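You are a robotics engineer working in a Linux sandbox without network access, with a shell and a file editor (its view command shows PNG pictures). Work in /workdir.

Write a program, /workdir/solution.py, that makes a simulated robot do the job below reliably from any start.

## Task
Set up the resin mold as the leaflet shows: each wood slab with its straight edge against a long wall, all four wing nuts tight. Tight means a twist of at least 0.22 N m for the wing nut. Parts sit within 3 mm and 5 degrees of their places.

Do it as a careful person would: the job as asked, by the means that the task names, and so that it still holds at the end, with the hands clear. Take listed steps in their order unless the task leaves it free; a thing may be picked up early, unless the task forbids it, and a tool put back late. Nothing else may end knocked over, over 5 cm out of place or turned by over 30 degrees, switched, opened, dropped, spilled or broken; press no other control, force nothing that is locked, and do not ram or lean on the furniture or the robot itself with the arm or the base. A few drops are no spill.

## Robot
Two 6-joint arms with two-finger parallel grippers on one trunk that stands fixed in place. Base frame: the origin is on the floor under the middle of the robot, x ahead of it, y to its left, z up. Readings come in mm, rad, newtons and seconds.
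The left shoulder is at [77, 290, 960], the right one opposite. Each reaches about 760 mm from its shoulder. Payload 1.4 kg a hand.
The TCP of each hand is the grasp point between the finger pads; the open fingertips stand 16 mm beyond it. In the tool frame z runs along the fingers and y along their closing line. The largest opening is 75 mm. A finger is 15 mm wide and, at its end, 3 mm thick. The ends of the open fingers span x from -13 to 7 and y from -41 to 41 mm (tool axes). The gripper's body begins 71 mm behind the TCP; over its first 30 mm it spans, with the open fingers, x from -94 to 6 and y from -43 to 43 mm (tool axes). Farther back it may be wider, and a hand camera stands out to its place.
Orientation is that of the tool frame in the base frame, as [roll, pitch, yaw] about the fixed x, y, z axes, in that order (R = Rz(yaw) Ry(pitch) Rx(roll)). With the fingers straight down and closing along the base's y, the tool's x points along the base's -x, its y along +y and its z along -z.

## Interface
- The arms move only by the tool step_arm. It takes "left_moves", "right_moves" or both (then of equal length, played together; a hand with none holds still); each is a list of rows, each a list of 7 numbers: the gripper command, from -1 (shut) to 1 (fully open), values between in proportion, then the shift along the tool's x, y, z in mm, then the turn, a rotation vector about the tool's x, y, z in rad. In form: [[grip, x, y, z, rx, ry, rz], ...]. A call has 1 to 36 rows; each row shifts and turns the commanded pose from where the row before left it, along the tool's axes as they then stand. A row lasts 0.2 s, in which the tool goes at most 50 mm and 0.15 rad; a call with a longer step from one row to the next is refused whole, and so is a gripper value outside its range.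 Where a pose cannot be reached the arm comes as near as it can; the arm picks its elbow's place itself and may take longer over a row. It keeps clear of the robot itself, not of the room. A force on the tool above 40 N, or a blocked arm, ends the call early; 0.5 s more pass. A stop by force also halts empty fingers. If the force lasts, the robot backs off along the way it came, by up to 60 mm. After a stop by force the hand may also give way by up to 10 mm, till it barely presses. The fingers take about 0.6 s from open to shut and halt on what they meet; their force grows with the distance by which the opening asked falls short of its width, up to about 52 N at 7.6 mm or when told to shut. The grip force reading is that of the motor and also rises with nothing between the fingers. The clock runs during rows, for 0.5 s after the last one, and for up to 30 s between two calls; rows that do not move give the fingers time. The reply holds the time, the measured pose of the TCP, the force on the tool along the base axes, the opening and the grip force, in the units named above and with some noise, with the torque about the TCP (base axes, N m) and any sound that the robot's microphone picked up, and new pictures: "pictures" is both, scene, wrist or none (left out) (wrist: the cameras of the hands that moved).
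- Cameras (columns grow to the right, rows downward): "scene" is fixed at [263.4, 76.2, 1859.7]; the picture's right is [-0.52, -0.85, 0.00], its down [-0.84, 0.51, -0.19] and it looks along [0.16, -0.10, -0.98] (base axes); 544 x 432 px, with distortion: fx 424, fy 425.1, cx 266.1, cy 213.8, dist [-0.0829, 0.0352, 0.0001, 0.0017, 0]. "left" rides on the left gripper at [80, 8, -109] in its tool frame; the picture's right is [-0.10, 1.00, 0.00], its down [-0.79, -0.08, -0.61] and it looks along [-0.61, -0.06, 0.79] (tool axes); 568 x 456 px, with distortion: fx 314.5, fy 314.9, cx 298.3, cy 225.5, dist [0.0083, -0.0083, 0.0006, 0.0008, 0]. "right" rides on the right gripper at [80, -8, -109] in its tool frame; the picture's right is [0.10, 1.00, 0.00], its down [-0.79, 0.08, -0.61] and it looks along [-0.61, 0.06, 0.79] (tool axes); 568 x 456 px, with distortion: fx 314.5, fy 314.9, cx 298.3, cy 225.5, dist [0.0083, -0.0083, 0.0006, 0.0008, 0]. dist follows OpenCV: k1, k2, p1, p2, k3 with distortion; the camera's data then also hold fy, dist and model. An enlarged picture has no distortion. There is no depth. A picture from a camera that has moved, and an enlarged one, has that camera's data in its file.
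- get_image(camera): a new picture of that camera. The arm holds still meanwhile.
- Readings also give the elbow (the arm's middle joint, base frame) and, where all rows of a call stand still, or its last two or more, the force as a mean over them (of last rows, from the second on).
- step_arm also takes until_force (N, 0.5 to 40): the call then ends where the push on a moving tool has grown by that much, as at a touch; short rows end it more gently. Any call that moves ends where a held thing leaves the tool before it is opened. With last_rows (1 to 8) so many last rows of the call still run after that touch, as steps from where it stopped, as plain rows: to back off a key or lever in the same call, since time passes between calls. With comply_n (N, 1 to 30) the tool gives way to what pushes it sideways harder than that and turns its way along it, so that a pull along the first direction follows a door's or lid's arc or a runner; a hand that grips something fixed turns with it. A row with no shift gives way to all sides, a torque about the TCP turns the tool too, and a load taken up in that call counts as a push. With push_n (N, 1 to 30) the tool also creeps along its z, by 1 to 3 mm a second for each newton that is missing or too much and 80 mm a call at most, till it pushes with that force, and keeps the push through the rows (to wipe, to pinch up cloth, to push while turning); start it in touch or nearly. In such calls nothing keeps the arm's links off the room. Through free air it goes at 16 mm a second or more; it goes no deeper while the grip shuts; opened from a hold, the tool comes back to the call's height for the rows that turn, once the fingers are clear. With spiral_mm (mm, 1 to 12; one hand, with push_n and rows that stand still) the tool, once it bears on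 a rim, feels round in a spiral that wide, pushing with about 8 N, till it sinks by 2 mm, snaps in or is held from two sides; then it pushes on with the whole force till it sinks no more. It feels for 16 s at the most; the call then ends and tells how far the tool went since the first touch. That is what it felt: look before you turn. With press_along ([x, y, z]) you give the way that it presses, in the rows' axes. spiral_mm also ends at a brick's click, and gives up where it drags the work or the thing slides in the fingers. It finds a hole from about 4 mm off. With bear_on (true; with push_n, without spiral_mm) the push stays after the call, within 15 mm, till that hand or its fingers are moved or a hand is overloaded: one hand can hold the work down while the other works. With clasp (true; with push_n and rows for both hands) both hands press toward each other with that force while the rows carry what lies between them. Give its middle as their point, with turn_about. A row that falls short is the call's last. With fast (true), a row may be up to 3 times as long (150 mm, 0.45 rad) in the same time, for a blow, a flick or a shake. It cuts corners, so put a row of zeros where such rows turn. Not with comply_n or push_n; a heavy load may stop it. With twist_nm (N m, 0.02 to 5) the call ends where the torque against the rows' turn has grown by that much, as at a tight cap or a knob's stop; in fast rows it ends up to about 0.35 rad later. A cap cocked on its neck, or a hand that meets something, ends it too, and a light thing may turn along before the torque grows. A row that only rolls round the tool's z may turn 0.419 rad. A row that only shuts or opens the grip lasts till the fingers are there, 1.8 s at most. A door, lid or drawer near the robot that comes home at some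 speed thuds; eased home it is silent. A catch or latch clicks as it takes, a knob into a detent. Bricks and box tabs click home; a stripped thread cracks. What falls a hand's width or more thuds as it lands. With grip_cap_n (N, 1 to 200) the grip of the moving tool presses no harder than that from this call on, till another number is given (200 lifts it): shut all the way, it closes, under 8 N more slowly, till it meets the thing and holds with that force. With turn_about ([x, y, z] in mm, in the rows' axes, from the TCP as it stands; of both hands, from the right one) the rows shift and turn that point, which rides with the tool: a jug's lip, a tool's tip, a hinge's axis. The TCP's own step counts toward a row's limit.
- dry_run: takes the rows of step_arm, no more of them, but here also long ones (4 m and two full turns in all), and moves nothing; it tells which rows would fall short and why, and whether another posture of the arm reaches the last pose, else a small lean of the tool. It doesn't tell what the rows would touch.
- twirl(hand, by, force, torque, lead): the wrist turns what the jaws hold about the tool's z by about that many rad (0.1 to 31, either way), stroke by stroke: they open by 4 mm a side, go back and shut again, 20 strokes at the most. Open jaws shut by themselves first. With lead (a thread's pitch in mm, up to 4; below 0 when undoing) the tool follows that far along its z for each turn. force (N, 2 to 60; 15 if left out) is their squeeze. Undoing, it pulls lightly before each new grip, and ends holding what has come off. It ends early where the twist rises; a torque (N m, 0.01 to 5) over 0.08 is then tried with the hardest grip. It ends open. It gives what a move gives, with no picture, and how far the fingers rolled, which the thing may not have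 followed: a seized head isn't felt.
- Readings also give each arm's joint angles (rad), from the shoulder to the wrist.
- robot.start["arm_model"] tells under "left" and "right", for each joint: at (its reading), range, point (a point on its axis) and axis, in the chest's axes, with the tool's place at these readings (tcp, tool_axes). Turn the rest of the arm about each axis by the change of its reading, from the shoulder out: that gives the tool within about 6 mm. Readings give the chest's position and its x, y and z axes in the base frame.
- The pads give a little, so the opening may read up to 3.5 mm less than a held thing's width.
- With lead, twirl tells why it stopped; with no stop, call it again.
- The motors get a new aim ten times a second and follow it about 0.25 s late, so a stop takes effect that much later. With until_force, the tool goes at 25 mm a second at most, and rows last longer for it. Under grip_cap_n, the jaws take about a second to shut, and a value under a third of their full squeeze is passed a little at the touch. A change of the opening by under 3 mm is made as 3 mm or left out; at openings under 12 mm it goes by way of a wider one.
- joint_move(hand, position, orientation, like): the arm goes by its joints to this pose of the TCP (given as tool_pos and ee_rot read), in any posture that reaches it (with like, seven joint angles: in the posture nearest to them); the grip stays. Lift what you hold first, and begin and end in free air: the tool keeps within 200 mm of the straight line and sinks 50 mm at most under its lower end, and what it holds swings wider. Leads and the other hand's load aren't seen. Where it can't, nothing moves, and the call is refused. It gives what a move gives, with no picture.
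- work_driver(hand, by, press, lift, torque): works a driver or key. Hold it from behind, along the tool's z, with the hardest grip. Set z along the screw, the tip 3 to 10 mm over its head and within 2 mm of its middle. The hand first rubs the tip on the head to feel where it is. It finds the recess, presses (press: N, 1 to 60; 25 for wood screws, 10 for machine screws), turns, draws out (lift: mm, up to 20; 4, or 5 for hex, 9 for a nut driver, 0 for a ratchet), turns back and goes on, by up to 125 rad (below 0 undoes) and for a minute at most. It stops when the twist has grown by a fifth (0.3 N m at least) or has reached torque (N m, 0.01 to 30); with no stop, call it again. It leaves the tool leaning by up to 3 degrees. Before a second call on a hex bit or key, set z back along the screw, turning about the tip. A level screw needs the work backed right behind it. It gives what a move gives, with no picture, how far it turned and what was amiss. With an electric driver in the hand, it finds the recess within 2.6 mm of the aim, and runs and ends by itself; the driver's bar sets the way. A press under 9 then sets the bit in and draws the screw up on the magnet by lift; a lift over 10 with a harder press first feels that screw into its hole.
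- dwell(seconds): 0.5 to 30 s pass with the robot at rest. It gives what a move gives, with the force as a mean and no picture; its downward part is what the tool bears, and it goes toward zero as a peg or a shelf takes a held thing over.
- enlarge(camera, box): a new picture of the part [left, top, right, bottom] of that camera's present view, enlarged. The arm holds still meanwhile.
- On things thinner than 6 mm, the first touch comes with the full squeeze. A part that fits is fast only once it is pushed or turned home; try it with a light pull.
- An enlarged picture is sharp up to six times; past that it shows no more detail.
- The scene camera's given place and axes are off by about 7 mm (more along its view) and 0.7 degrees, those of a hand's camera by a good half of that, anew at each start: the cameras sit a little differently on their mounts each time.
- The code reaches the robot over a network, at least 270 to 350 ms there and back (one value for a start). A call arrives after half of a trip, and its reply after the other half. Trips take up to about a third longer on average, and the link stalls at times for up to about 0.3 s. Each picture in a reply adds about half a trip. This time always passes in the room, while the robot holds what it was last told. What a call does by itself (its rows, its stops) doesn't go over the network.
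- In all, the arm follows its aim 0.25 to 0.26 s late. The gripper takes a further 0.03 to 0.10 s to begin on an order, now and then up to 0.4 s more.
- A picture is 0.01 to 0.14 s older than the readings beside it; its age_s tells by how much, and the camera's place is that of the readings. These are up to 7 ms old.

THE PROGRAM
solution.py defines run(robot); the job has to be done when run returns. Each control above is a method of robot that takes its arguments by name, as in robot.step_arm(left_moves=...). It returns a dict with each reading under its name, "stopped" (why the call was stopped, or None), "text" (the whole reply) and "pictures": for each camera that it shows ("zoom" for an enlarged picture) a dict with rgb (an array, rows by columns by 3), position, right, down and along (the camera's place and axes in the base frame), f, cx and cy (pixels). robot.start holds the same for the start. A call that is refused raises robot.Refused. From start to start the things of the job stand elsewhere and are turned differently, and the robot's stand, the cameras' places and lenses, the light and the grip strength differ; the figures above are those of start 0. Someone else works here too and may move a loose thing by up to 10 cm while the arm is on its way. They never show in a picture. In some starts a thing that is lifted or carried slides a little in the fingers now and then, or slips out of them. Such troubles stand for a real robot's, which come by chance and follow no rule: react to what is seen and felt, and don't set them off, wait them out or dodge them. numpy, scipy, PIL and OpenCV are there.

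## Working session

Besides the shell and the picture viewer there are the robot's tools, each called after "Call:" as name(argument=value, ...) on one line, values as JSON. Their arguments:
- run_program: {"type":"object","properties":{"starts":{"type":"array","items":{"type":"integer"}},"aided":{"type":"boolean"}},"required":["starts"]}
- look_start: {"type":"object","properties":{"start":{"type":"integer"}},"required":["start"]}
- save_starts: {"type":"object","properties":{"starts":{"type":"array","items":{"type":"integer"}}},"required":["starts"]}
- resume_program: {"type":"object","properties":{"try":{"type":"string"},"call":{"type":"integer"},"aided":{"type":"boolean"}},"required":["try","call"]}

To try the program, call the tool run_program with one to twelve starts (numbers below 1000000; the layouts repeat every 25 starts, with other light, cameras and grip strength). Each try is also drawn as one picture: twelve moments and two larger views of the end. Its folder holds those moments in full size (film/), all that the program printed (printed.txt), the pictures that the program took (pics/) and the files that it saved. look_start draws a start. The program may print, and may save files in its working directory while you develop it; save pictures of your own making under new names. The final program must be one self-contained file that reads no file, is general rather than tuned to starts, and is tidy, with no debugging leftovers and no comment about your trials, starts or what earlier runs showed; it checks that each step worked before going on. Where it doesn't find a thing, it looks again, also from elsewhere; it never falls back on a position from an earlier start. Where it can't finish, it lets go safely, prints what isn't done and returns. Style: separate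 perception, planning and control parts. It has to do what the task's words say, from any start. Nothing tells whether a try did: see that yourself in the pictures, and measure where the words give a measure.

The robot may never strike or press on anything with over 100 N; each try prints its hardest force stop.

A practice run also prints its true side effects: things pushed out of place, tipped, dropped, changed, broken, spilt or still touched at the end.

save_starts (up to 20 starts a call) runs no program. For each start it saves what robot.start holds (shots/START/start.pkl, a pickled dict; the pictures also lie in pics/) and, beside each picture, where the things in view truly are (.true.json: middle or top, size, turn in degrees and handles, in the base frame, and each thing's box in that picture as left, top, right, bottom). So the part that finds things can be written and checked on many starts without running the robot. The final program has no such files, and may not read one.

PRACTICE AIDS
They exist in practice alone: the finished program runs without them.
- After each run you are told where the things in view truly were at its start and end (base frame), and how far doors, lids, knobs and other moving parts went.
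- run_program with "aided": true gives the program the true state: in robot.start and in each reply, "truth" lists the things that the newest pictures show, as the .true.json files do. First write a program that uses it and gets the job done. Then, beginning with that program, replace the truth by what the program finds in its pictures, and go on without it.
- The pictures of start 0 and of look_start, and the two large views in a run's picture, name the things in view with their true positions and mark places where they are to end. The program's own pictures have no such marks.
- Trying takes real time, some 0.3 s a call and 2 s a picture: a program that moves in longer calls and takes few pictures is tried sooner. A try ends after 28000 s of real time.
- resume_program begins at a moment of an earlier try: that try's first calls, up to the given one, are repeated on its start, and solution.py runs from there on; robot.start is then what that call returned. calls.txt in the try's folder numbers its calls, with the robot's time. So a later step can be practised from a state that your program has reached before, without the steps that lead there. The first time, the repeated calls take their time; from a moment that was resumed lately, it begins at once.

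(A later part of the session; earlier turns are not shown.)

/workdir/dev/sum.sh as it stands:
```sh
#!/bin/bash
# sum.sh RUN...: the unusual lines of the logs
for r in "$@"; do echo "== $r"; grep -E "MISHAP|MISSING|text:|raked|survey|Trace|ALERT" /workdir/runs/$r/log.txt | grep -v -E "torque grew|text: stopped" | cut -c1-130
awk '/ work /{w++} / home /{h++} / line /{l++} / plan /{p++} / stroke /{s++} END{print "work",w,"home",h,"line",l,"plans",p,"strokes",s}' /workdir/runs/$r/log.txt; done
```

Call:
run_program(starts=[112,113,114,115,116,117,118,119,120,121,122,123])

```text
start 112: the program ran to its end; ended at 1413 s after 482 calls; force stops 0; side effects: none; picture: runs/040_start112/film.png
truly, at the start (base frame, mm): long mold wall middle [560.0, 338.0, 753.0], turned -2.0 degrees; short mold wall middle [378.0, 234.0, 753.0], turned -154.0 degrees; walnut slab middle [554.0, -55.0, 749.0], turned -5.0 degrees; clamp bar middle [574.0, 505.0, 749.0], turned 87.0 degrees; long mold wall middle [531.0, 404.0, 753.0], turned -172.0 degrees; short mold wall middle [385.0, 47.0, 753.0], turned 6.0 degrees; maple slab middle [500.0, -156.0, 749.0], turned 3.0 degrees; clamp bar middle [554.0, 592.0, 749.0], turned 108.0 degrees; wing nut middle [412.0, -330.0, 750.0], turned -178.0 degrees; wing nut middle [473.0, -235.0, 750.0], turned -64.0 degrees; wing nut middle [672.0, -317.0, 750.0], turned 65.0 degrees; wing nut middle [776.0, -189.0, 750.0], turned -18.0 degrees; mold base middle [570.0, 150.0, 772.0], turned -90.0 degrees
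truly, at the end (base frame, mm): long mold wall middle [484.0, 154.0, 768.0], turned -92.0 degrees; short mold wall middle [569.0, 267.0, 768.0], turned -92.0 degrees; walnut slab middle [519.0, 153.0, 764.0], turned -92.0 degrees; clamp bar middle [568.0, 210.0, 782.0], turned 88.0 degrees; long mold wall middle [647.0, 148.0, 768.0], turned 88.0 degrees; short mold wall middle [560.0, 35.0, 768.0], turned -92.0 degrees; maple slab middle [612.0, 149.0, 764.0], turned 88.0 degrees; clamp bar middle [563.0, 92.0, 782.0], turned 88.0 degrees; wing nut middle [482.0, 94.0, 801.0], turned -141.0 degrees; wing nut middle [487.0, 214.0, 801.0], turned -114.0 degrees; wing nut middle [648.0, 207.0, 801.0], turned -140.0 degrees; wing nut middle [644.0, 87.0, 801.0], turned 51.0 degrees

start 113: the program ran to its end; ended at 1266 s after 454 calls; force stops 0; side effects: none; picture: runs/040_start113/film.png
truly, at the start (base frame, mm): long mold wall middle [498.0, 396.0, 753.0], turned -5.0 degrees; short mold wall middle [372.0, 280.0, 753.0], turned 7.0 degrees; walnut slab middle [527.0, -14.0, 749.0], turned -1.0 degrees; clamp bar middle [407.0, 540.0, 749.0], turned 91.0 degrees; long mold wall middle [533.0, 471.0, 753.0], turned 3.0 degrees; short mold wall middle [382.0, 54.0, 753.0], turned 4.0 degrees; maple slab middle [544.0, -100.0, 749.0], turned 4.0 degrees; clamp bar middle [468.0, 600.0, 749.0], turned 79.0 degrees; wing nut middle [358.0, -194.0, 750.0], turned 20.0 degrees; wing nut middle [508.0, -201.0, 750.0], turned 116.0 degrees; wing nut middle [494.0, -291.0, 750.0], turned -34.0 degrees; wing nut middle [570.0, -256.0, 750.0], turned -116.0 degrees
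truly, at the end (base frame, mm): long mold wall middle [426.0, 207.0, 768.0], turned -94.0 degrees; short mold wall middle [515.0, 318.0, 768.0], turned -94.0 degrees; walnut slab middle [461.0, 203.0, 764.0], turned -94.0 degrees; clamp bar middle [511.0, 262.0, 782.0], turned 86.0 degrees; long mold wall middle [589.0, 196.0, 768.0], turned 86.0 degrees; short mold wall middle [499.0, 86.0, 768.0], turned 86.0 degrees; maple slab middle [554.0, 198.0, 764.0], turned 86.0 degrees; clamp bar middle [505.0, 142.0, 782.0], turned 86.0 degrees; wing nut middle [431.0, 267.0, 801.0], turned 42.0 degrees; wing nut middle [423.0, 147.0, 801.0], turned 21.0 degrees; wing nut middle [593.0, 256.0, 801.0], turned 47.0 degrees; wing nut middle [585.0, 136.0, 801.0], turned -152.0 degrees

start 114: the program ran to its end; ended at 1374 s after 494 calls; force stops 0; side effects: none; picture: runs/040_start114/film.png
truly, at the start (base frame, mm): long mold wall middle [550.0, 190.0, 753.0], turned -4.0 degrees; short mold wall middle [358.0, 82.0, 753.0], turned -175.0 degrees; walnut slab middle [537.0, -209.0, 749.0], turned -4.0 degrees; clamp bar middle [596.0, 336.0, 749.0], turned -89.0 degrees; long mold wall middle [562.0, 255.0, 753.0], turned -172.0 degrees; short mold wall middle [403.0, -79.0, 753.0], turned 153.0 degrees; maple slab middle [524.0, -295.0, 749.0], turned 3.0 degrees; clamp bar middle [556.0, 407.0, 749.0], turned 98.0 degrees; wing nut middle [451.0, -399.0, 750.0], turned 132.0 degrees; wing nut middle [524.0, -378.0, 750.0], turned -15.0 degrees; wing nut middle [616.0, -407.0, 750.0], turned -79.0 degrees; wing nut middle [767.0, -304.0, 750.0], turned 125.0 degrees; mold base middle [570.0, 0.0, 772.0], turned -90.0 degrees
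truly, at the end (base frame, mm): long mold wall middle [487.0, 6.0, 768.0], turned -93.0 degrees; short mold wall middle [573.0, 119.0, 768.0], turned 87.0 degrees; walnut slab middle [522.0, 4.0, 764.0], turned -93.0 degrees; clamp bar middle [566.0, -58.0, 782.0], turned -93.0 degrees; long mold wall middle [650.0, -1.0, 768.0], turned 87.0 degrees; short mold wall middle [562.0, -113.0, 768.0], turned 87.0 degrees; maple slab middle [615.0, 1.0, 764.0], turned 87.0 degrees; clamp bar middle [571.0, 64.0, 782.0], turned 87.0 degrees; wing nut middle [490.0, 67.0, 801.0], turned -123.0 degrees; wing nut middle [485.0, -53.0, 801.0], turned 35.0 degrees; wing nut middle [652.0, 59.0, 801.0], turned -124.0 degrees; wing nut middle [647.0, -60.0, 801.0], turned 40.0 degrees

start 115: the program ran to its end; ended at 1558 s after 532 calls; force stops 0; side effects: none; picture: runs/040_start115/film.png
truly, at the start (base frame, mm): long mold wall middle [555.0, 245.0, 753.0], turned -1.0 degrees; short mold wall middle [379.0, 129.0, 753.0], turned 151.0 degrees; walnut slab middle [562.0, -168.0, 749.0], turned -2.0 degrees; clamp bar middle [526.0, 381.0, 749.0], turned 83.0 degrees; long mold wall middle [550.0, 308.0, 753.0], turned 0.0 degrees; short mold wall middle [371.0, -89.0, 753.0], turned -164.0 degrees; maple slab middle [552.0, -251.0, 749.0], turned 1.0 degrees; clamp bar middle [665.0, 495.0, 749.0], turned -102.0 degrees; wing nut middle [381.0, -412.0, 750.0], turned -91.0 degrees; wing nut middle [404.0, -331.0, 750.0], turned -75.0 degrees; wing nut middle [545.0, -333.0, 750.0], turned 171.0 degrees; wing nut middle [565.0, -439.0, 750.0], turned -55.0 degrees; mold base middle [570.0, 50.0, 772.0], turned -90.0 degrees
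truly, at the end (base frame, mm): long mold wall middle [486.0, 52.0, 768.0], turned -91.0 degrees; short mold wall middle [569.0, 166.0, 768.0], turned 89.0 degrees; walnut slab middle [521.0, 50.0, 764.0], turned -91.0 degrees; clamp bar middle [569.0, 112.0, 782.0], turned 89.0 degrees; long mold wall middle [649.0, 48.0, 768.0], turned 89.0 degrees; short mold wall middle [564.0, -66.0, 768.0], turned 89.0 degrees; maple slab middle [614.0, 50.0, 764.0], turned 89.0 degrees; clamp bar middle [566.0, -9.0, 782.0], turned -91.0 degrees; wing nut middle [650.0, 109.0, 801.0], turned -112.0 degrees; wing nut middle [488.0, 113.0, 801.0], turned -117.0 degrees; wing nut middle [485.0, -7.0, 801.0], turned -147.0 degrees; wing nut middle [647.0, -11.0, 801.0], turned 55.0 degrees

start 116: the program ran to its end; ended at 1494 s after 517 calls; force stops 0; side effects: none; picture: runs/040_start116/film.png
truly, at the start (base frame, mm): long mold wall middle [554.0, 198.0, 753.0], turned -2.0 degrees; short mold wall middle [374.0, 88.0, 753.0], turned 10.0 degrees; walnut slab middle [536.0, -198.0, 749.0], turned 3.0 degrees; clamp bar middle [556.0, 315.0, 749.0], turned -90.0 degrees; long mold wall middle [526.0, 264.0, 753.0], turned 0.0 degrees; short mold wall middle [400.0, -128.0, 753.0], turned -3.0 degrees; maple slab middle [478.0, -305.0, 749.0], turned -15.0 degrees; clamp bar middle [672.0, 430.0, 749.0], turned -148.0 degrees; wing nut middle [417.0, -479.0, 750.0], turned -152.0 degrees; wing nut middle [521.0, -431.0, 750.0], turned -105.0 degrees; wing nut middle [687.0, -356.0, 750.0], turned 21.0 degrees; wing nut middle [751.0, -314.0, 750.0], turned -135.0 degrees; mold base middle [570.0, 0.0, 772.0], turned -90.0 degrees
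truly, at the end (base frame, mm): long mold wall middle [643.0, -7.0, 768.0], turned 87.0 degrees; short mold wall middle [568.0, 114.0, 768.0], turned -93.0 degrees; walnut slab middle [515.0, 0.0, 764.0], turned -93.0 degrees; clamp bar middle [565.0, 60.0, 782.0], turned -93.0 degrees; long mold wall middle [480.0, 3.0, 768.0], turned -93.0 degrees; short mold wall middle [554.0, -117.0, 768.0], turned -93.0 degrees; maple slab middle [608.0, -3.0, 764.0], turned 86.0 degrees; clamp bar middle [558.0, -62.0, 782.0], turned -93.0 degrees; wing nut middle [477.0, -56.0, 801.0], turned -150.0 degrees; wing nut middle [484.0, 64.0, 801.0], turned -117.0 degrees; wing nut middle [646.0, 54.0, 801.0], turned -119.0 degrees; wing nut middle [639.0, -66.0, 801.0], turned -160.0 degrees

start 117: the program ran to its end; ended at 1701 s after 613 calls; force stops 0; side effects: none; picture: runs/040_start117/film.png
truly, at the start (base frame, mm): long mold wall middle [517.0, 205.0, 753.0], turned 4.0 degrees; short mold wall middle [434.0, 28.0, 753.0], turned 5.0 degrees; walnut slab middle [537.0, -196.0, 749.0], turned -1.0 degrees; clamp bar middle [590.0, 336.0, 749.0], turned 105.0 degrees; long mold wall middle [556.0, 256.0, 753.0], turned 1.0 degrees; short mold wall middle [378.0, -89.0, 753.0], turned -10.0 degrees; maple slab middle [493.0, -289.0, 749.0], turned 1.0 degrees; clamp bar middle [466.0, 421.0, 749.0], turned 78.0 degrees; wing nut middle [408.0, -364.0, 750.0], turned -116.0 degrees; wing nut middle [474.0, -394.0, 750.0], turned -178.0 degrees; wing nut middle [596.0, -395.0, 750.0], turned 87.0 degrees; wing nut middle [723.0, -316.0, 750.0], turned 139.0 degrees; mold base middle [570.0, 0.0, 772.0], turned -90.0 degrees
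truly, at the end (base frame, mm): long mold wall middle [647.0, 0.0, 768.0], turned 88.0 degrees; short mold wall middle [570.0, 119.0, 768.0], turned 88.0 degrees; walnut slab middle [519.0, 4.0, 764.0], turned -92.0 degrees; clamp bar middle [564.0, -56.0, 782.0], turned 88.0 degrees; long mold wall middle [484.0, 7.0, 768.0], turned -92.0 degrees; short mold wall middle [560.0, -112.0, 768.0], turned -92.0 degrees; maple slab middle [613.0, 1.0, 764.0], turned 88.0 degrees; clamp bar middle [567.0, 65.0, 782.0], turned 88.0 degrees; wing nut middle [487.0, 67.0, 801.0], turned -115.0 degrees; wing nut middle [482.0, -53.0, 801.0], turned -139.0 degrees; wing nut middle [649.0, 61.0, 801.0], turned 61.0 degrees; wing nut middle [644.0, -59.0, 801.0], turned -137.0 degrees

start 118: the program ran to its end; ended at 1367 s after 476 calls; force stops 0; side effects: none; picture: runs/040_start118/film.png
truly, at the start (base frame, mm): long mold wall middle [515.0, 264.0, 753.0], turned 16.0 degrees; short mold wall middle [403.0, 126.0, 753.0], turned 7.0 degrees; walnut slab middle [559.0, -138.0, 749.0], turned -4.0 degrees; clamp bar middle [503.0, 527.0, 749.0], turned 71.0 degrees; long mold wall middle [534.0, 345.0, 753.0], turned 1.0 degrees; short mold wall middle [399.0, -57.0, 753.0], turned -1.0 degrees; maple slab middle [553.0, -231.0, 749.0], turned 5.0 degrees; clamp bar middle [605.0, 411.0, 749.0], turned -97.0 degrees; wing nut middle [407.0, -313.0, 750.0], turned -80.0 degrees; wing nut middle [492.0, -424.0, 750.0], turned 150.0 degrees; wing nut middle [557.0, -400.0, 750.0], turned -148.0 degrees; wing nut middle [566.0, -334.0, 750.0], turned -63.0 degrees; mold base middle [570.0, 50.0, 772.0], turned -90.0 degrees
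truly, at the end (base frame, mm): long mold wall middle [641.0, 51.0, 768.0], turned 87.0 degrees; short mold wall middle [565.0, 172.0, 768.0], turned -93.0 degrees; walnut slab middle [513.0, 57.0, 764.0], turned -93.0 degrees; clamp bar middle [562.0, 117.0, 782.0], turned 87.0 degrees; long mold wall middle [478.0, 61.0, 768.0], turned -93.0 degrees; short mold wall middle [551.0, -60.0, 768.0], turned -93.0 degrees; maple slab middle [606.0, 53.0, 764.0], turned 87.0 degrees; clamp bar middle [555.0, -4.0, 782.0], turned -94.0 degrees; wing nut middle [482.0, 121.0, 801.0], turned -117.0 degrees; wing nut middle [475.0, 1.0, 801.0], turned -142.0 degrees; wing nut middle [643.0, 112.0, 801.0], turned -124.0 degrees; wing nut middle [637.0, -8.0, 801.0], turned 42.0 degrees

start 119: the program ran to its end; ended at 1392 s after 494 calls; force stops 0; side effects: none; picture: runs/040_start119/film.png
truly, at the start (base frame, mm): long mold wall middle [524.0, 210.0, 753.0], turned -2.0 degrees; short mold wall middle [362.0, 83.0, 753.0], turned 3.0 degrees; walnut slab middle [472.0, -211.0, 749.0], turned 0.0 degrees; clamp bar middle [515.0, 325.0, 749.0], turned -93.0 degrees; long mold wall middle [555.0, 266.0, 753.0], turned 3.0 degrees; short mold wall middle [392.0, -96.0, 753.0], turned 5.0 degrees; maple slab middle [596.0, -311.0, 749.0], turned -2.0 degrees; clamp bar middle [690.0, 446.0, 749.0], turned -36.0 degrees; wing nut middle [502.0, -479.0, 750.0], turned -162.0 degrees; wing nut middle [563.0, -395.0, 750.0], turned 35.0 degrees; wing nut middle [712.0, -373.0, 750.0], turned 12.0 degrees; wing nut middle [642.0, -403.0, 750.0], turned -150.0 degrees; mold base middle [570.0, 0.0, 772.0], turned -90.0 degrees
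truly, at the end (base frame, mm): long mold wall middle [636.0, 3.0, 768.0], turned 93.0 degrees; short mold wall middle [548.0, 114.0, 768.0], turned -87.0 degrees; walnut slab middle [508.0, -5.0, 764.0], turned -87.0 degrees; clamp bar middle [551.0, 59.0, 782.0], turned -87.0 degrees; long mold wall middle [473.0, -6.0, 768.0], turned -87.0 degrees; short mold wall middle [560.0, -118.0, 768.0], turned -87.0 degrees; maple slab middle [601.0, 1.0, 764.0], turned 93.0 degrees; clamp bar middle [557.0, -62.0, 782.0], turned -87.0 degrees; wing nut middle [470.0, 54.0, 801.0], turned -104.0 degrees; wing nut middle [477.0, -66.0, 801.0], turned 28.0 degrees; wing nut middle [638.0, -57.0, 801.0], turned 51.0 degrees; wing nut middle [632.0, 63.0, 801.0], turned -112.0 degrees

start 120: the program ran to its end; ended at 1452 s after 506 calls; force stops 0; side effects: none; picture: runs/040_start120/film.png
truly, at the start (base frame, mm): long mold wall middle [495.0, 245.0, 753.0], turned -5.0 degrees; short mold wall middle [394.0, 125.0, 753.0], turned -15.0 degrees; walnut slab middle [534.0, -153.0, 749.0], turned -2.0 degrees; clamp bar middle [617.0, 468.0, 749.0], turned -90.0 degrees; long mold wall middle [575.0, 340.0, 753.0], turned -10.0 degrees; short mold wall middle [390.0, -40.0, 753.0], turned 7.0 degrees; maple slab middle [583.0, -229.0, 749.0], turned 1.0 degrees; clamp bar middle [561.0, 420.0, 749.0], turned -90.0 degrees; wing nut middle [504.0, -319.0, 750.0], turned -5.0 degrees; wing nut middle [511.0, -440.0, 750.0], turned -33.0 degrees; wing nut middle [676.0, -317.0, 750.0], turned 137.0 degrees; wing nut middle [526.0, -380.0, 750.0], turned 117.0 degrees; mold base middle [570.0, 50.0, 772.0], turned -90.0 degrees
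truly, at the end (base frame, mm): long mold wall middle [477.0, 62.0, 768.0], turned -94.0 degrees; short mold wall middle [565.0, 172.0, 768.0], turned -94.0 degrees; walnut slab middle [512.0, 58.0, 764.0], turned -94.0 degrees; clamp bar middle [554.0, -3.0, 782.0], turned -94.0 degrees; long mold wall middle [640.0, 51.0, 768.0], turned 86.0 degrees; short mold wall middle [550.0, -59.0, 768.0], turned -94.0 degrees; maple slab middle [605.0, 53.0, 764.0], turned 86.0 degrees; clamp bar middle [563.0, 118.0, 782.0], turned -94.0 degrees; wing nut middle [482.0, 123.0, 801.0], turned 64.0 degrees; wing nut middle [643.0, 112.0, 801.0], turned 59.0 degrees; wing nut middle [635.0, -8.0, 801.0], turned -140.0 degrees; wing nut middle [474.0, 3.0, 801.0], turned -143.0 degrees

start 121: the program ran to its end; ended at 1267 s after 439 calls; force stops 0; side effects: none; picture: runs/040_start121/film.png
truly, at the start (base frame, mm): long mold wall middle [441.0, 405.0, 753.0], turned -2.0 degrees; short mold wall middle [274.0, 337.0, 753.0], turned -1.0 degrees; walnut slab middle [383.0, -36.0, 749.0], turned 9.0 degrees; clamp bar middle [368.0, 497.0, 749.0], turned -87.0 degrees; long mold wall middle [455.0, 447.0, 753.0], turned 0.0 degrees; short mold wall middle [311.0, 99.0, 753.0], turned -158.0 degrees; maple slab middle [392.0, -127.0, 749.0], turned -5.0 degrees; clamp bar middle [453.0, 633.0, 749.0], turned 59.0 degrees; wing nut middle [314.0, -275.0, 750.0], turned 5.0 degrees; wing nut middle [373.0, -260.0, 750.0], turned -111.0 degrees; wing nut middle [527.0, -239.0, 750.0], turned 47.0 degrees; wing nut middle [561.0, -84.0, 750.0], turned -103.0 degrees; mold base middle [470.0, 200.0, 772.0], turned -90.0 degrees; mold leaflet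 middle [714.0, 222.0, 873.0], turned -90.0 degrees
truly, at the end (base frame, mm): long mold wall middle [537.0, 194.0, 768.0], turned 86.0 degrees; short mold wall middle [446.0, 84.0, 768.0], turned -94.0 degrees; walnut slab middle [409.0, 201.0, 764.0], turned -94.0 degrees; clamp bar middle [459.0, 259.0, 782.0], turned -94.0 degrees; long mold wall middle [374.0, 206.0, 768.0], turned -94.0 degrees; short mold wall middle [463.0, 316.0, 768.0], turned 86.0 degrees; maple slab middle [503.0, 196.0, 764.0], turned 86.0 degrees; clamp bar middle [451.0, 139.0, 782.0], turned -94.0 degrees; wing nut middle [379.0, 265.0, 801.0], turned 44.0 degrees; wing nut middle [370.0, 145.0, 801.0], turned -160.0 degrees; wing nut middle [541.0, 253.0, 801.0], turned 45.0 degrees; wing nut middle [532.0, 133.0, 801.0], turned -152.0 degrees

start 122: the program ran to its end; ended at 1324 s after 483 calls; force stops 0; side effects: none; picture: runs/040_start122/film.png
truly, at the start (base frame, mm): long mold wall middle [567.0, 195.0, 753.0], turned 0.0 degrees; short mold wall middle [388.0, 139.0, 753.0], turned 1.0 degrees; walnut slab middle [521.0, -207.0, 749.0], turned -1.0 degrees; clamp bar middle [589.0, 340.0, 749.0], turned 77.0 degrees; long mold wall middle [562.0, 261.0, 753.0], turned 0.0 degrees; short mold wall middle [365.0, -91.0, 753.0], turned -5.0 degrees; maple slab middle [477.0, -293.0, 749.0], turned -9.0 degrees; clamp bar middle [452.0, 451.0, 749.0], turned 63.0 degrees; wing nut middle [428.0, -426.0, 750.0], turned -165.0 degrees; wing nut middle [483.0, -383.0, 750.0], turned -91.0 degrees; wing nut middle [597.0, -378.0, 750.0], turned 138.0 degrees; wing nut middle [638.0, -423.0, 750.0], turned -176.0 degrees; mold base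 middle [570.0, 0.0, 772.0], turned -90.0 degrees
truly, at the end (base frame, mm): long mold wall middle [644.0, 5.0, 768.0], turned 91.0 degrees; short mold wall middle [560.0, 120.0, 768.0], turned -89.0 degrees; walnut slab middle [517.0, 2.0, 764.0], turned -89.0 degrees; clamp bar middle [564.0, -57.0, 782.0], turned 91.0 degrees; long mold wall middle [481.0, 3.0, 768.0], turned -89.0 degrees; short mold wall middle [564.0, -113.0, 768.0], turned -89.0 degrees; maple slab middle [610.0, 6.0, 764.0], turned 91.0 degrees; clamp bar middle [561.0, 64.0, 782.0], turned 91.0 degrees; wing nut middle [481.0, 62.0, 801.0], turned -92.0 degrees; wing nut middle [483.0, -58.0, 801.0], turned -117.0 degrees; wing nut middle [643.0, 65.0, 801.0], turned 85.0 degrees; wing nut middle [645.0, -55.0, 801.0], turned -131.0 degrees

start 123: the program ran to its end; ended at 1343 s after 448 calls; force stops 0; side effects: none; picture: runs/040_start123/film.png
truly, at the start (base frame, mm): long mold wall middle [515.0, 197.0, 753.0], turned -179.0 degrees; short mold wall middle [413.0, 70.0, 753.0], turned 157.0 degrees; walnut slab middle [566.0, -206.0, 749.0], turned 6.0 degrees; clamp bar middle [465.0, 298.0, 749.0], turned 91.0 degrees; long mold wall middle [555.0, 255.0, 753.0], turned 1.0 degrees; short mold wall middle [381.0, -139.0, 753.0], turned -14.0 degrees; maple slab middle [646.0, -287.0, 749.0], turned -1.0 degrees; clamp bar middle [542.0, 448.0, 749.0], turned -176.0 degrees; wing nut middle [557.0, -414.0, 750.0], turned -62.0 degrees; wing nut middle [459.0, -458.0, 750.0], turned 119.0 degrees; wing nut middle [616.0, -439.0, 750.0], turned -92.0 degrees; wing nut middle [695.0, -421.0, 750.0], turned -161.0 degrees
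truly, at the end (base frame, mm): long mold wall middle [642.0, 0.0, 768.0], turned 92.0 degrees; short mold wall middle [555.0, 113.0, 768.0], turned 92.0 degrees; walnut slab middle [514.0, -6.0, 764.0], turned -88.0 degrees; clamp bar middle [562.0, -64.0, 782.0], turned 92.0 degrees; long mold wall middle [479.0, -5.0, 768.0], turned -88.0 degrees; short mold wall middle [563.0, -119.0, 768.0], turned -88.0 degrees; maple slab middle [607.0, -1.0, 764.0], turned 92.0 degrees; clamp bar middle [558.0, 58.0, 782.0], turned -88.0 degrees; wing nut middle [481.0, -66.0, 801.0], turned 70.0 degrees; wing nut middle [477.0, 54.0, 801.0], turned -104.0 degrees; wing nut middle [639.0, 60.0, 801.0], turned -112.0 degrees; wing nut middle [643.0, -60.0, 801.0], turned -128.0 degrees
```

```bash
cd /workdir; bash dev/sum.sh $(ls runs | grep ^040) | grep -v "survey lost \[\]" | cut -c1-140; cat runs/040_*/printed.txt | head
```

```text
== 040_start112
work 16 home 8 line 24 plans 19 strokes 52
== 040_start113
work 14 home 8 line 24 plans 19 strokes 52
== 040_start114
  8 survey lost ['wing nut']
work 15 home 8 line 23 plans 20 strokes 52
== 040_start115
164 MISHAP the right arm was stopped: stopped in row 5 (right hand): the held thing left the tool; the commanded pose is now the m
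165   ALERT dropped maple slab [ 557.4 -248.6  766.7]
178 MISHAP the right arm was stopped: stopped in row 4 (right hand): the held thing left the tool; the commanded pose is now the m
179   ALERT dropped maple slab [ 548.2 -250.7  831.1]
work 18 home 8 line 26 plans 22 strokes 53
== 040_start116
  8 survey lost ['walnut slab']
203   raked [-106.7  -70.5    0. ] 1.0
372 MISHAP the wing nut is not where it was
work 20 home 8 line 22 plans 21 strokes 52
== 040_start117
117 MISHAP the short wall did not go in
153 MISHAP the short wall did not go in
200 MISHAP the short wall did not go in
257 MISHAP the right arm was stopped: stopped in row 5 (right hand): the held thing left the tool; the commanded pose is now the m
258   ALERT dropped maple slab [ 497.6 -286.5  770.1]
work 36 home 23 line 41 plans 24 strokes 52
== 040_start118
work 18 home 8 line 20 plans 20 strokes 52
== 040_start119
work 18 home 8 line 30 plans 19 strokes 52
== 040_start120
438 MISHAP the wing nut is not where it was
work 16 home 8 line 23 plans 21 strokes 52
== 040_start121
  9 survey lost ['walnut slab']
work 19 home 8 line 23 plans 17 strokes 52
== 040_start122
work 24 home 8 line 25 plans 18 strokes 52
== 040_start123
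 20   MISSING ['clamp bar']
work 19 home 8 line 18 plans 18 strokes 53
```

View /workdir/runs/040_start117/film.png

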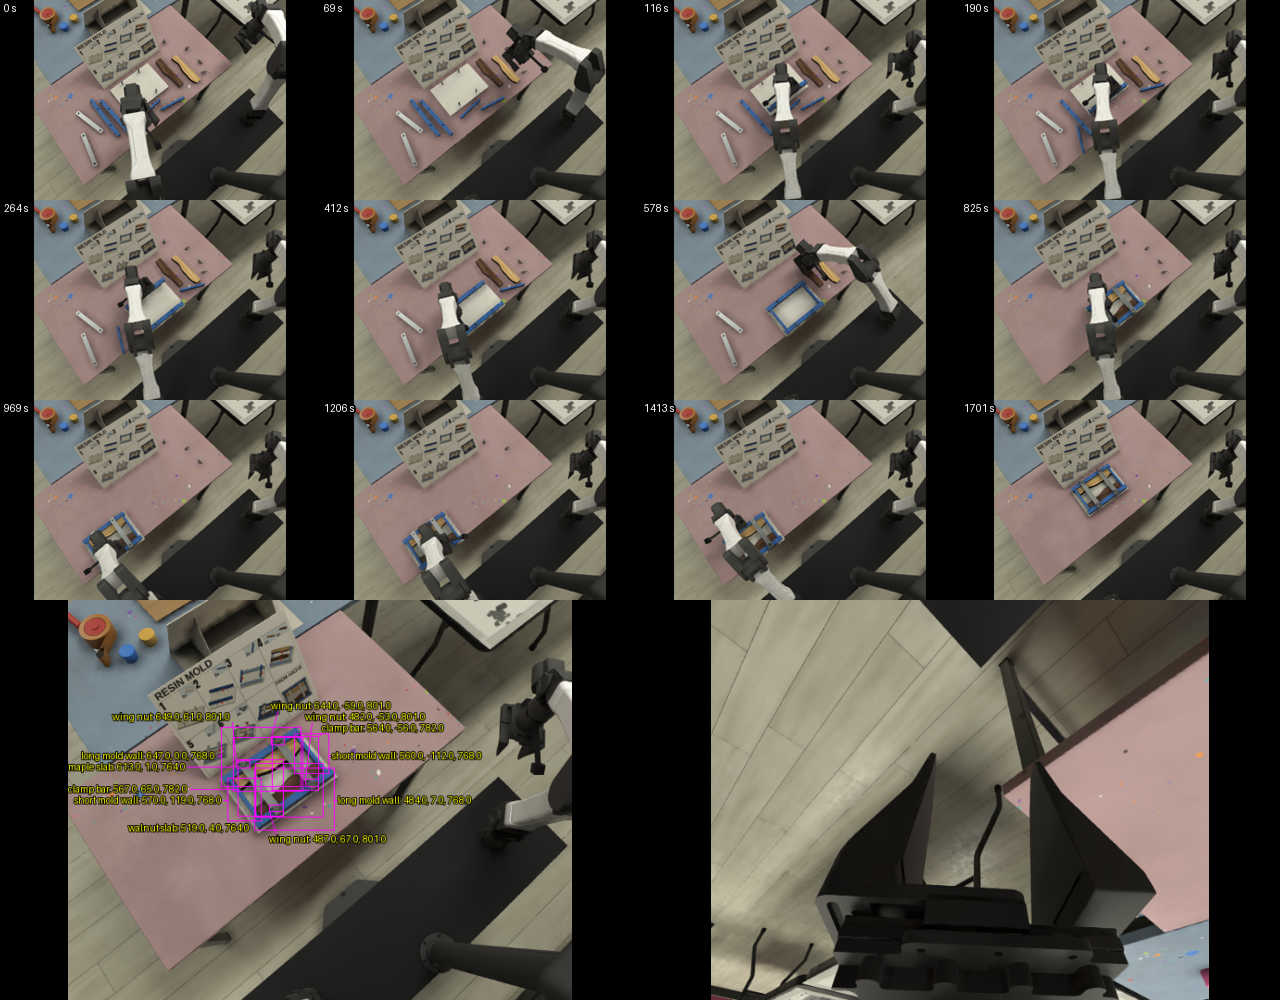

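```bash
cd /workdir; awk '$1>=88 && $1<=232' runs/040_start117/log.txt | grep -v -E "try|look|over|lower" | cut -c1-110
```

```text
 88   line [ 0.7  0.9 -2.5  0.1 -0.1  0.1]
 89   work [ 0.3  1.9 -9.5  0.5 -0.4 -0.1]
 90   home [ 0.5  0.2  0.5  0.1 -0.2  0.3]
 93   mounted long wall [ 0.  -0.4  0.   0.  -0.   0.2] 165.9 1.0
 93 checkpoint 03
 93 STEP 3 a short wall
 93 plan short wall left True 0.0 [397.7 260. ] [422.9 119.1]
 97   shut 11.1 12.0
 98   held [ 3.5 -0.2 13.3  1.7 -2.2 -0. ]
100   line [ 0.1  0.   0.3  0.  -0.3  0.1]
101   work [ 0.3 -2.5 -4.5 -0.4  0.1  0.5]
102   work [-0.8 -0.3 -4.5 -0.4  0.3  0.2]
103   work [ 0.8  1.1 -5.  -0.6  0.4  0.1]
104   home [ 1.3  0.5 15.  -0.2  0.3 -0.3]
105   home [ 1.3  0.2 14.4 -0.2  0.4 -0.2]
106   home [ 1.2 -0.3 14.  -0.3  0.2 -0.1]
110   line [-1.1  1.4  0.4  0.1  0.5  0. ]
111   line [ 0.5  0.5  0.6 -0.1 -0.1  0. ]
112   work [-1.2  0.2 -7.  -0.1  0.2  0.1]
113   home [ 0.2  1.2 11.5  0.4  0.3 -0.2]
114   home [ 0.4  1.  10.9  0.3  0.  -0.3]
115   home [-0.5  0.  10.2  0.4  0.2  0.1]
117 MISHAP the short wall did not go in
123   down [-1.4  1.1 -0.5  0.   0.2  0.1]
126 plan short wall left True 0.0 [420.4 210.7] [422.3 119.1]
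130   shut 11.1 12.0
131   held [-0.7  0.   0.3  0.3 -0.7 -0.1]
133   line [ 0.2 -0.5  0.8  0.2 -0.1  0.1]
134   work [-1.4 -2.2  0.1 -0.3  0.5  0.1]
135   work [-1.2 -0.7 -0.6 -0.2  0.9  0.3]
136   work [ 0.8  1.9 -0.9  0.   1.7 -0.1]
137   work [ 1.6  0.5 -1.3  0.3  1.7  0.1]
138   work [ 3.3  0.8 -1.3  0.4  1.7 -0.1]
139   work [ 3.7  0.3 -0.5  0.2  1.3 -0.2]
140   work [ 2.7 -0.5 -0.4  0.   1.2 -0.1]
144   line [-0.6  0.4  0.1  0.1  0.3 -0.3]
145   work [-1.1  0.1  0.5  0.1  0.2  0. ]
146   work [-1.1  0.4 -0.1  0.1  0.8  0.1]
147   work [-0.2  1.2 -0.7  0.4  1.   0.2]
148   work [ 0.7 -0.2 -1.1  0.5  1.4  0.1]
149   work [ 3.1 -0.2 -0.8  0.5  1.3  0.1]
150   work [ 3.  -0.3 -0.7  0.1  1.1 -0.1]
151   work [ 1.9  0.  -0.8  0.3  1.2 -0. ]
153 MISHAP the short wall did not go in
159   down [-0.7  0.1  1.6  0.   0.   0.1]
162 plan short wall left True 0.0 [465.4 185.4] [423.  119.1]
166   shut 11.1 12.0
167   held [-1.6 -0.   1.4  0.4 -0.1  0. ]
169   line [ 1.6 -0.5  0.8  0.1 -0.6  0. ]
170   line [ 0.4 -0.2 -0.9  0.1 -0.1 -0. ]
171   work [ 2.1 -2.6 -8.1 -0.4 -0.4  0.3]
172   home [ 1.9 -0.6  1.5 -0.1 -0.3 -0.1]
175   mounted short wall [-0.  -0.7 -0.   0.   0.  -0.2] 170.0 1.0
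175 checkpoint 04
175 STEP 4 a short wall
175 plan short wall right True 0.0 [ 381.3 -238.7] [ 425.8 -112.8]
180   shut 11.1 12.0
181   held [-1.3  1.   1.3 -1.9 -4.7  0.4]
183   line [-0.8 -0.3 -2.3  0.3  0.6  0.2]
184   work [ 0.9  0.2 -6.1 -0.1 -0.5  0. ]
185   home [ 0.1  0.  13.8  0.7  0.1 -0.4]
186   home [ 0.  -0.1 10.   0.7  0.1 -0.3]
187   home [ 0.2 -0.   9.4  0.4  0.1  0.1]
191   line [ 1.8  0.2  1.   0.  -0.5 -0. ]
192   line [-1.6  0.4  0.8  0.2  0.   0. ]
193   line [ 1.1  1.3  1.9  0.2 -0.2  0.1]
194   line [ 0.8  1.  -1.1  0.2 -0.3 -0.1]
195   work [ 0.7  1.3 -8.7 -0.1  0.1  0.5]
196   home [ 1.3  2.4 10.9  0.8 -0.3  0.4]
197   home [ 1.3  2.1 10.1  0.7 -0.4  0.3]
198   home [ 1.3  2.1  9.8  0.3 -0.3  0.4]
200 MISHAP the short wall did not go in
207   down [ 1.7  0.3  8.5 -0.1 -0.3  0. ]
210 plan short wall right True 0.0 [ 403.7 -242.1] [ 425.2 -112.5]
214   shut 11.1 12.0
215   held [-1.3  0.  -1.2 -0.2 -0.3  0.1]
217   line [ 0.7  0.7 -0.4  0.1 -0.2  0.1]
218   work [ -1.2  -0.9 -10.8  -0.7   0.3   0.2]
219   home [ 0.2 -0.3  0.1 -0.2  0.   0.2]
222   mounted short wall [-0.   0.1  0.  -0.  -0.   0.2] 87.1 0.9
222 checkpoint 05
222 STEP 5 the walnut slab
222 plan walnut slab right False 4.6 [ 538.9 -191.4] [ 510. -465.]
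227   shut 47.7 47.6
228   held [-0.4 -0.1 -0.2  0.   0.3  0.2]
231   down [ 2.  -1.3  0.8 -0.5 -0.6 -0. ]
```

```bash
cd /workdir; cat dev/mk.py; sed -n 1,89p src/a_geometry.py; sed -n 1,270p src/b_models.py
```

```text
import sys,glob
src=''.join(open(f).read() for f in sorted(glob.glob('/workdir/src/[a-z]_*.py')))
for f in sys.argv[1:]: src+='\n'+open('/workdir/dev/'+f).read()
open('/workdir/solution.py','w').write(src.rstrip()+'\n');compile(src,'s','exec')
"""Sets up the resin mold: long walls, short walls, slabs, clamp bars and wing nuts.

Lengths are in mm, angles in rad unless a name says otherwise, poses are 4 x 4 matrices.
The parts of this file: geometry, models, perception, planning, control, the job.
"""
import functools
import itertools

import cv2
import numpy as np
from scipy import ndimage
from scipy.spatial import ConvexHull
from scipy.spatial.transform import Rotation

# ======================================================================================
# Geometry
# ======================================================================================
inv = np.linalg.inv
norm = np.linalg.norm
rad = np.radians
UP = np.array([0.0, 0.0, 1.0])


def cheapest(options):
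    """Of options (cost, choice), the cheapest choice whose cost is finite, or None."""
    cost, choice = min(options, key=lambda option: option[0], default=(np.inf, None))
    return choice if cost < np.inf else None


def rot(vector):
    return cv2.Rodrigues(np.asarray(vector, float))[0]


def rotvec(matrix):
    return Rotation.from_matrix(matrix[:3, :3]).as_rotvec()


def rot_x(angle):
    c, s = np.cos(angle), np.sin(angle)
    return np.array([[1, 0, 0], [0, c, -s], [0, s, c]])


def rot_y(angle):
    c, s = np.cos(angle), np.sin(angle)
    return np.array([[c, 0, s], [0, 1, 0], [-s, 0, c]])


def rot_z(angle):
    c, s = np.cos(angle), np.sin(angle)
    return np.array([[c, -s, 0], [s, c, 0], [0, 0, 1]])


def skew(vector):
    x, y, z = vector
    return np.array([[0, -z, y], [z, 0, -x], [-y, x, 0]])


def pose(rotation=np.eye(3), position=(0, 0, 0)):
    out = np.eye(4)
    out[:3, :3], out[:3, 3] = rotation, position
    return out


def flat(x, y, z, yaw=0.0):
    return pose(rot_z(yaw), (x, y, z))


def yaw_of(frame):
    return np.arctan2(frame[1, 0], frame[0, 0])


def wrap(angle, period=2 * np.pi):
    return (angle + period / 2) % period - period / 2


def apply(frame, points):
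    return np.asarray(points, float) @ frame[:3, :3].T + frame[:3, 3]


def shifted(frame, step):
    return pose(frame[:3, :3], frame[:3, 3] + step)


def raised(frame, height):
    return shifted(frame, UP * height)


def slid(frame, x=0.0, y=0.0, z=0.0):
    """The frame, moved along its own axes."""
# ======================================================================================
# Models of the parts
# ======================================================================================
STUD_X, STUD_Y, STUD_RADIUS, STUD_TOP = 60.0, 81.0, 4.0, 65.0
STUDS = [(sx * STUD_X, sy * STUD_Y) for sy in (-1, 1) for sx in (-1, 1)]
PLATE_TOP, WALL_HEIGHT = 15.0, 26.0
NOTCH_X, NOTCH_WIDTH, NOTCH_DEPTH = 116.0, 13.2, 5.0
BARK = 2.2
# An edge bounds the top face, bounds the part's hue, has its darker side inside, or none of these.
FACE_EDGE, HUE_EDGE, DARK_EDGE, ANY_EDGE = range(4)


class Shape:
    """A part as the cameras see it: a top face with holes, over a solid body.

    Its x runs along its length and its z up from its underside. A part that lies on its side has a shape
    of its own: kind is then its usual shape, and upright the pose of that shape in this one's axes.
    """
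    slack = 0.6  # pixels by which an edge may show off its place

    def __init__(self, name, colour, outline, height, holes=(), footprint=None, period=2 * np.pi,
                 kind=None, upright=np.eye(4)):
        self.name, self.colour, self.height, self.period = name, colour, height, period
        self.kind, self.upright = kind or self, upright
        self.outline, self.holes = np.asarray(outline, float), holes
        self.footprint = self.outline if footprint is None else footprint
        self.length, self.width = np.ptp(self.footprint, axis=0)
        self.extras = self.make_extras()
        self.solids = [Solid(prism(self.footprint, 0, height))] + self.extras
        self.top = max(solid.corners[:, 2].max() for solid in self.solids)
        self.rim, self.outward = self.make_rim()
        self.face = self.make_face()
        self.sole = at_height(along_line([*self.footprint, self.footprint[0]], 6.0)[0], 0)

    def make_extras(self):
        """The solids that stand out of the body."""
        return []

    def make_rim(self):
        points, directions = along_line([*self.outline, self.outline[0]], 1.5)
        normals = directions[:, ::-1] * [1, -1]
        ring = circle(0, 0, 1, 28)
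        for x, y, radius in self.holes:
            points, normals = np.vstack([points, ring * radius + [x, y]]), np.vstack([normals, -ring])
        return at_height(points, self.height), at_height(normals, 0)

    def make_face(self):
        step = max(1.2, np.sqrt(self.length * self.width / 250))
        xs, ys = (np.arange(-size / 2 + step / 2, size / 2, step) for size in (self.length, self.width))
        contour = self.outline.astype(np.float32)
        inside = [(x, y) for x in xs for y in ys
                  if cv2.pointPolygonTest(contour, (x, y), True) > 1.0
                  and all(np.hypot(x - hx, y - hy) > r + 1.0 for hx, hy, r in self.holes)]
        return at_height(inside, self.height)

    def sides(self, x):
        """Where the two long sides are that pads at this x meet."""
        points = along_line([*self.footprint, self.footprint[0]], 1.0)[0]
        ys = points[np.abs(points[:, 0] - x) < 7, 1]
        return ys.min(), ys.max()

    def edges(self, eye):
        """Points on the edges that show from the eye, with their directions, outward ways and kinds."""
        shown = np.ones(len(self.rim), bool)
        for solid in self.extras:
            shown &= ~solid.hides(eye, self.rim, 0.7)
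        return self.rim[shown], np.cross(UP, self.outward[shown]), self.outward[shown], np.full(shown.sum(), FACE_EDGE)


def joined(*edge_sets):
    return tuple(np.concatenate(column) for column in zip(*edge_sets))


def placed(edges, frame):
    points, directions, outward, kinds = edges
    return apply(frame, points), directions @ frame[:3, :3].T, outward @ frame[:3, :3].T, kinds


def unhidden(edges, eye, solids):
    shown = ~np.any([solid.hides(eye, edges[0], -0.3) for solid in solids], axis=0)
    return [column[shown] for column in edges]


def ring_edges(x, radius, kind):
    """A circle in the plane of the underside."""
    outward = at_height(circle(0, 0, 1, round(6 * radius)), 0)
    return radius * outward + [x, 0, 0], np.cross(UP, outward), outward, np.full(len(outward), kind)


def post_sides(x, y, radius, heights, eye, kind):
    """The two edges of an upright cylinder, seen from the eye."""
    ray = np.array([x, y]) - eye[:2]
    across = np.array([-ray[1], ray[0], 0]) / norm(ray)
    heights = heights if norm(ray) > 5 * radius else heights[:0]
    outward = np.repeat([across, -across], len(heights), axis=0)
    points = np.c_[np.tile([x, y], (len(outward), 1)), np.tile(heights, 2)] + radius * outward
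    return points, np.tile(UP, (len(points), 1)), outward, np.full(len(points), kind)


class BaseShape(Shape):
    def make_extras(self):
        return [Solid(prism(circle(x, y, STUD_RADIUS), PLATE_TOP, STUD_TOP)) for x, y in STUDS]

    def edges(self, eye):
        heights = np.arange(PLATE_TOP + 4, STUD_TOP - 2.5, 1.5)
        return joined(super().edges(eye), *(post_sides(x, y, 3.85, heights, eye, DARK_EDGE) for x, y in STUDS))


class BevelledShape(Shape):
    """A block whose top edges are bevelled."""
    BEVEL, slack = 1.0, 1.3

    def edges(self, eye):
        shoulder = self.rim + self.BEVEL * (self.outward - UP)
        distance = norm(eye - shoulder, axis=1, keepdims=True)
        side, bevel = (((eye - shoulder) / distance * way).sum(axis=1, keepdims=True)
                       for way in (self.outward, self.outward + UP))
        blurred = side * self.height < 0.003 * distance  # so narrow a side shows as one edge
        foot = shoulder * np.where(blurred, [1, 1, 0.5], [1, 1, 0])
        outer = np.where(side > 0, foot, np.where(bevel > 0, shoulder, self.rim))
        return joined((outer, np.cross(UP, self.outward), self.outward, np.full(len(outer), HUE_EDGE)),
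                      [column[side[:, 0] > 0.15] for column in super().edges(eye)])


class NutShape(Shape):
    HUB_RADIUS, WING_THICKNESS = 9.0, 3.3
    WING = np.array([(9, 2.1), (13, 3.3), (18.9, 10.4), (18.9, 16.8), (15.2, 19.1), (10.5, 16.5), (6.7, 10.2)])

    def make_extras(self):
        half = self.WING_THICKNESS / 2
        return [Solid([(side * x, y, z) for x, z in self.WING for y in (-half, half)]) for side in (-1, 1)]

    def edges(self, eye):
        sets = [post_sides(0, 0, self.HUB_RADIUS, np.arange(1.5, 9, 1.0), eye, ANY_EDGE)]
        profile, directions = along_line(np.insert(self.WING, 1, 0, axis=1), 1.0)
        facets = directions[:, ::-1] * [1, 0, -1]
        for side, face in itertools.product((-1, 1), (-1, 1)):
            mirror = np.array([side, 1, 1])
            points = profile * mirror + [0, face * self.WING_THICKNESS / 2, 0]
            shown = (face * (eye - points)[:, 1] > 0) | (((eye - points) * facets * mirror).sum(axis=1) > 0)
            sets.append((points[shown], directions[shown] * mirror, facets[shown] * mirror,
                         np.full(shown.sum(), ANY_EDGE)))
        return joined(super().edges(eye), unhidden(joined(*sets), eye, self.solids))


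class LyingNutShape(Shape):
    """A nut on its side, its top toward x: rolled about its axis, which dips."""

    def __init__(self, roll, dip):
        upright = pose(rot_y(np.pi / 2 + dip) @ rot_z(np.pi / 2 + roll)) @ flat(0, 0, -10)
        lowest = min(apply(upright, solid.corners)[:, 2].min() for solid in NUT.solids)
        super().__init__(NUT.name, NUT.colour, rectangle(19.7, 36), 3.0, kind=NUT, upright=raised(upright, -lowest))

    def make_extras(self):
        return [Solid(apply(self.upright, solid.corners)) for solid in self.kind.solids]

    def edges(self, eye):
        eye = apply(inv(self.upright), eye)
        edges = joined(self.kind.edges(eye), *(ring_edges(0, radius, ANY_EDGE) for radius in (4.35, 8.7)))
        points, directions, outward, kinds = unhidden(edges, eye, self.kind.solids)
        return placed((points, directions, outward, np.full_like(kinds, ANY_EDGE)), self.upright)


class LyingBarShape(Shape):
    FEET, FOOT_RADIUS, FOOT_HEIGHT = (-52.5, 52.5), 7.5, 8.0

    def make_extras(self):
        return [Solid(apply(self.upright, prism(circle(x, 0, self.FOOT_RADIUS), 0, self.FOOT_HEIGHT))) for x in self.FEET]

    def edges(self, eye):
        below, sets = apply(inv(self.upright), eye), []
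        for x in self.FEET:
            points, directions, outward, kinds = ring_edges(x, self.FOOT_RADIUS - 0.4, DARK_EDGE)
            outermost = (((below - points) * outward).sum(axis=1) > 0) != (below[2] < 0)
            sets.append([column[outermost] for column in (points, directions, outward - UP, kinds)])
            sets.append(post_sides(x, 0, self.FOOT_RADIUS, np.arange(0.5, self.FOOT_HEIGHT, 1), below, DARK_EDGE))
        return joined(super().edges(eye), unhidden(placed(joined(*sets), self.upright), eye, self.solids[:1]))


def on_its_side(shape, width):
    """The arguments that make a shape the lying one of a long part that is so wide."""
    return dict(name=shape.name, colour=shape.colour, height=width, kind=shape,
                upright=pose(rot_x(-np.pi / 2), (0, -WALL_HEIGHT / 2, width / 2)))


def long_wall_outline():
    near, far, inner = NOTCH_X - NOTCH_WIDTH / 2, NOTCH_X + NOTCH_WIDTH / 2, 10.8 - NOTCH_DEPTH
    half = [(131.8, 10.8), (far, 10.8), (far, inner), (near, inner), (near, 10.8)]
    return [(-131.8, -10.8), (131.8, -10.8)] + half + [(-x, y) for x, y in half[::-1]]


def slab_shape(name, widths):
    """A slab from its widths at even steps; the straight edge is on its -y side."""
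    xs, edge = np.linspace(108.2, -108.2, len(widths)), -(max(widths) + BARK) / 2
    wavy = np.c_[xs, edge + np.array(widths[::-1])]
    straight = [(-108.2, edge), (108.2, edge)]
    return Shape(name + " slab", name, np.vstack([straight, wavy]), 18.0,
                 footprint=np.vstack([straight, wavy + [0, BARK]]))


BASE = BaseShape("mold base", "white", rectangle(279.3, 199.3), PLATE_TOP - 0.3, period=np.pi)
LONG_WALL = Shape("long wall", "blue", long_wall_outline(), WALL_HEIGHT,
                  holes=[(-STUD_X, 0, 4.4), (STUD_X, 0, 4.4)])
SHORT_WALL = BevelledShape("short wall", "blue", rectangle(147, 10), WALL_HEIGHT, footprint=rectangle(149, 12),
                           period=np.pi)
WALNUT = slab_shape("walnut", [32.1, 30.9, 30.7, 31.8, 32.7, 33.4, 33.6, 34.1, 34.7, 36.6, 39.8, 43.0,
                               45.4, 46.2, 45.3, 43.3, 41.2, 39.8, 39.0, 38.3, 37.0, 35.4])
MAPLE = slab_shape("maple", [33.0, 36.4, 40.3, 43.0, 44.3, 44.4, 43.5, 42.7, 42.3, 42.2, 41.9, 40.8,
                             38.3, 34.8, 31.6, 29.8, 29.3, 30.4, 32.4, 34.2, 35.3, 35.8])
BAR = Shape("clamp bar", "metal", rectangle(189.7, 23.6), 17.5,
            holes=[(-STUD_Y, 0, 4.65), (STUD_Y, 0, 4.65)], period=np.pi)
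NUT = NutShape("wing nut", "metal", circle(0, 0, 8.4, 32), 10.2, holes=[(0, 0, 4.35)],
               footprint=circle(0, 0, NutShape.HUB_RADIUS, 16), period=np.pi)
LYING = {LONG_WALL: [Shape(outline=rectangle(263.6, 25.6), period=np.pi, **on_its_side(LONG_WALL, 21.8))],
         SHORT_WALL: [BevelledShape(outline=rectangle(147, 24), footprint=rectangle(149, 26), period=np.pi,
                                    **on_its_side(SHORT_WALL, 12.0))],
         BAR: [LyingBarShape(outline=rectangle(189.7, 9.6), **on_its_side(BAR, 23.8))],
         NUT: [LyingNutShape(rad(roll), rad(dip)) for roll, dip in ((22, 0), (-22, 0), (0, 38))]}
LEAFLET_WIDTH, LEAFLET_HEIGHT, LEAFLET_DEPTH, LEAFLET_SLOPE = 420.0, 265.0, 200.0, 0.53
KIT = {BASE: 1, LONG_WALL: 2, SHORT_WALL: 2, MAPLE: 1, WALNUT: 1, BAR: 2, NUT: 4}

# Where the leaflet puts each part, in the base's axes: x to the robot's right, y away from it.
INNER_FACE, SLAB_TOP = STUD_Y - LONG_WALL.width / 2, PLATE_TOP + WALNUT.height
BAR_TOP = SLAB_TOP + BAR.height
NEAR_WALL, FAR_WALL = flat(0, -STUD_Y, PLATE_TOP), flat(0, STUD_Y, PLATE_TOP, np.pi)
SHORT_WALL_PLACES = [flat(side * NOTCH_X, 0, PLATE_TOP, np.pi / 2) for side in (-1, 1)]
SLAB_PLACES = {WALNUT: flat(0, WALNUT.width / 2 - INNER_FACE, PLATE_TOP),
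               MAPLE: flat(0, INNER_FACE - MAPLE.width / 2, PLATE_TOP, np.pi)}
BAR_PLACES = [flat(side * STUD_X, 0, SLAB_TOP, np.pi / 2) for side in (-1, 1)]
NUT_PLACES = [flat(x, y, BAR_TOP) for x, y in STUDS]


# ======================================================================================
# Models of the hand and the arm
# ======================================================================================
SIDE = {"left": 1, "right": -1}
FULL_OPENING, FINGERTIP = 75.0, 16.0
DOWN = np.diag([-1.0, 1.0, -1.0])
UPPER_ARM, FOREARM, WRIST = 264.0, np.array([-60.0, 0.0, 245.0]), 74.0
TOOL = np.array([44.0, 0.0, 166.3])  # from the wrist's centre to the TCP, in the tool's axes
# The joints: azimuth, shoulder, elbow, wrist pitch, wrist tilt, roll.
JOINT_LIMITS = np.array([[-2.5, -1.5, 0.3, -1.536, -1.53, -2.06], [2.5, 2.06, 3.05, 1.536, 1.53, 2.06]])


class FingerShape:
    """The outline of a fingertip, in the tool's axes with the pad at y = 0."""
    colour = "black"
    solids, face, slack = [], None, 0.6

    def __init__(self, side):
        self.name, mirror = "finger", [1, side, 1]
        lines = [([(4, 0, 16), (-6, 0, 16), (-9.5, 0, 12)], (0, -1, 0)),
                 ([(6, 0.7, 15.9), (6, 2.0, 15.9)], (1, 0, 1)),
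                 ([(6, 2.7, 14.8), (6, 6.3, -4)], (0, 1, 0))]
        self.sets = []
        for corners, outward in lines:
            points, directions = along_line(np.array(corners) * mirror, 0.7)
            self.sets.append((points, directions, np.tile(np.array(outward) * mirror, (len(points), 1)),
                              np.full(len(points), DARK_EDGE)))

    def edges(self, eye):
        return joined(*self.sets)


@functools.cache
def hand_solids(opening):
    """The fingers, the gripper's body and the camera, in the tool's axes."""
    sections = [box((-7, 6), (0, 3), [FINGERTIP]), box((-30, 7), (0, 8), [-9]), box((-58, 8), (0, 19), [-33]),
                box((-100, 9), (0, 28), (-46, -64))]
    solids = [Solid(np.vstack(pair) * [1, side, 1] + [0, side * opening / 2, 0])
```

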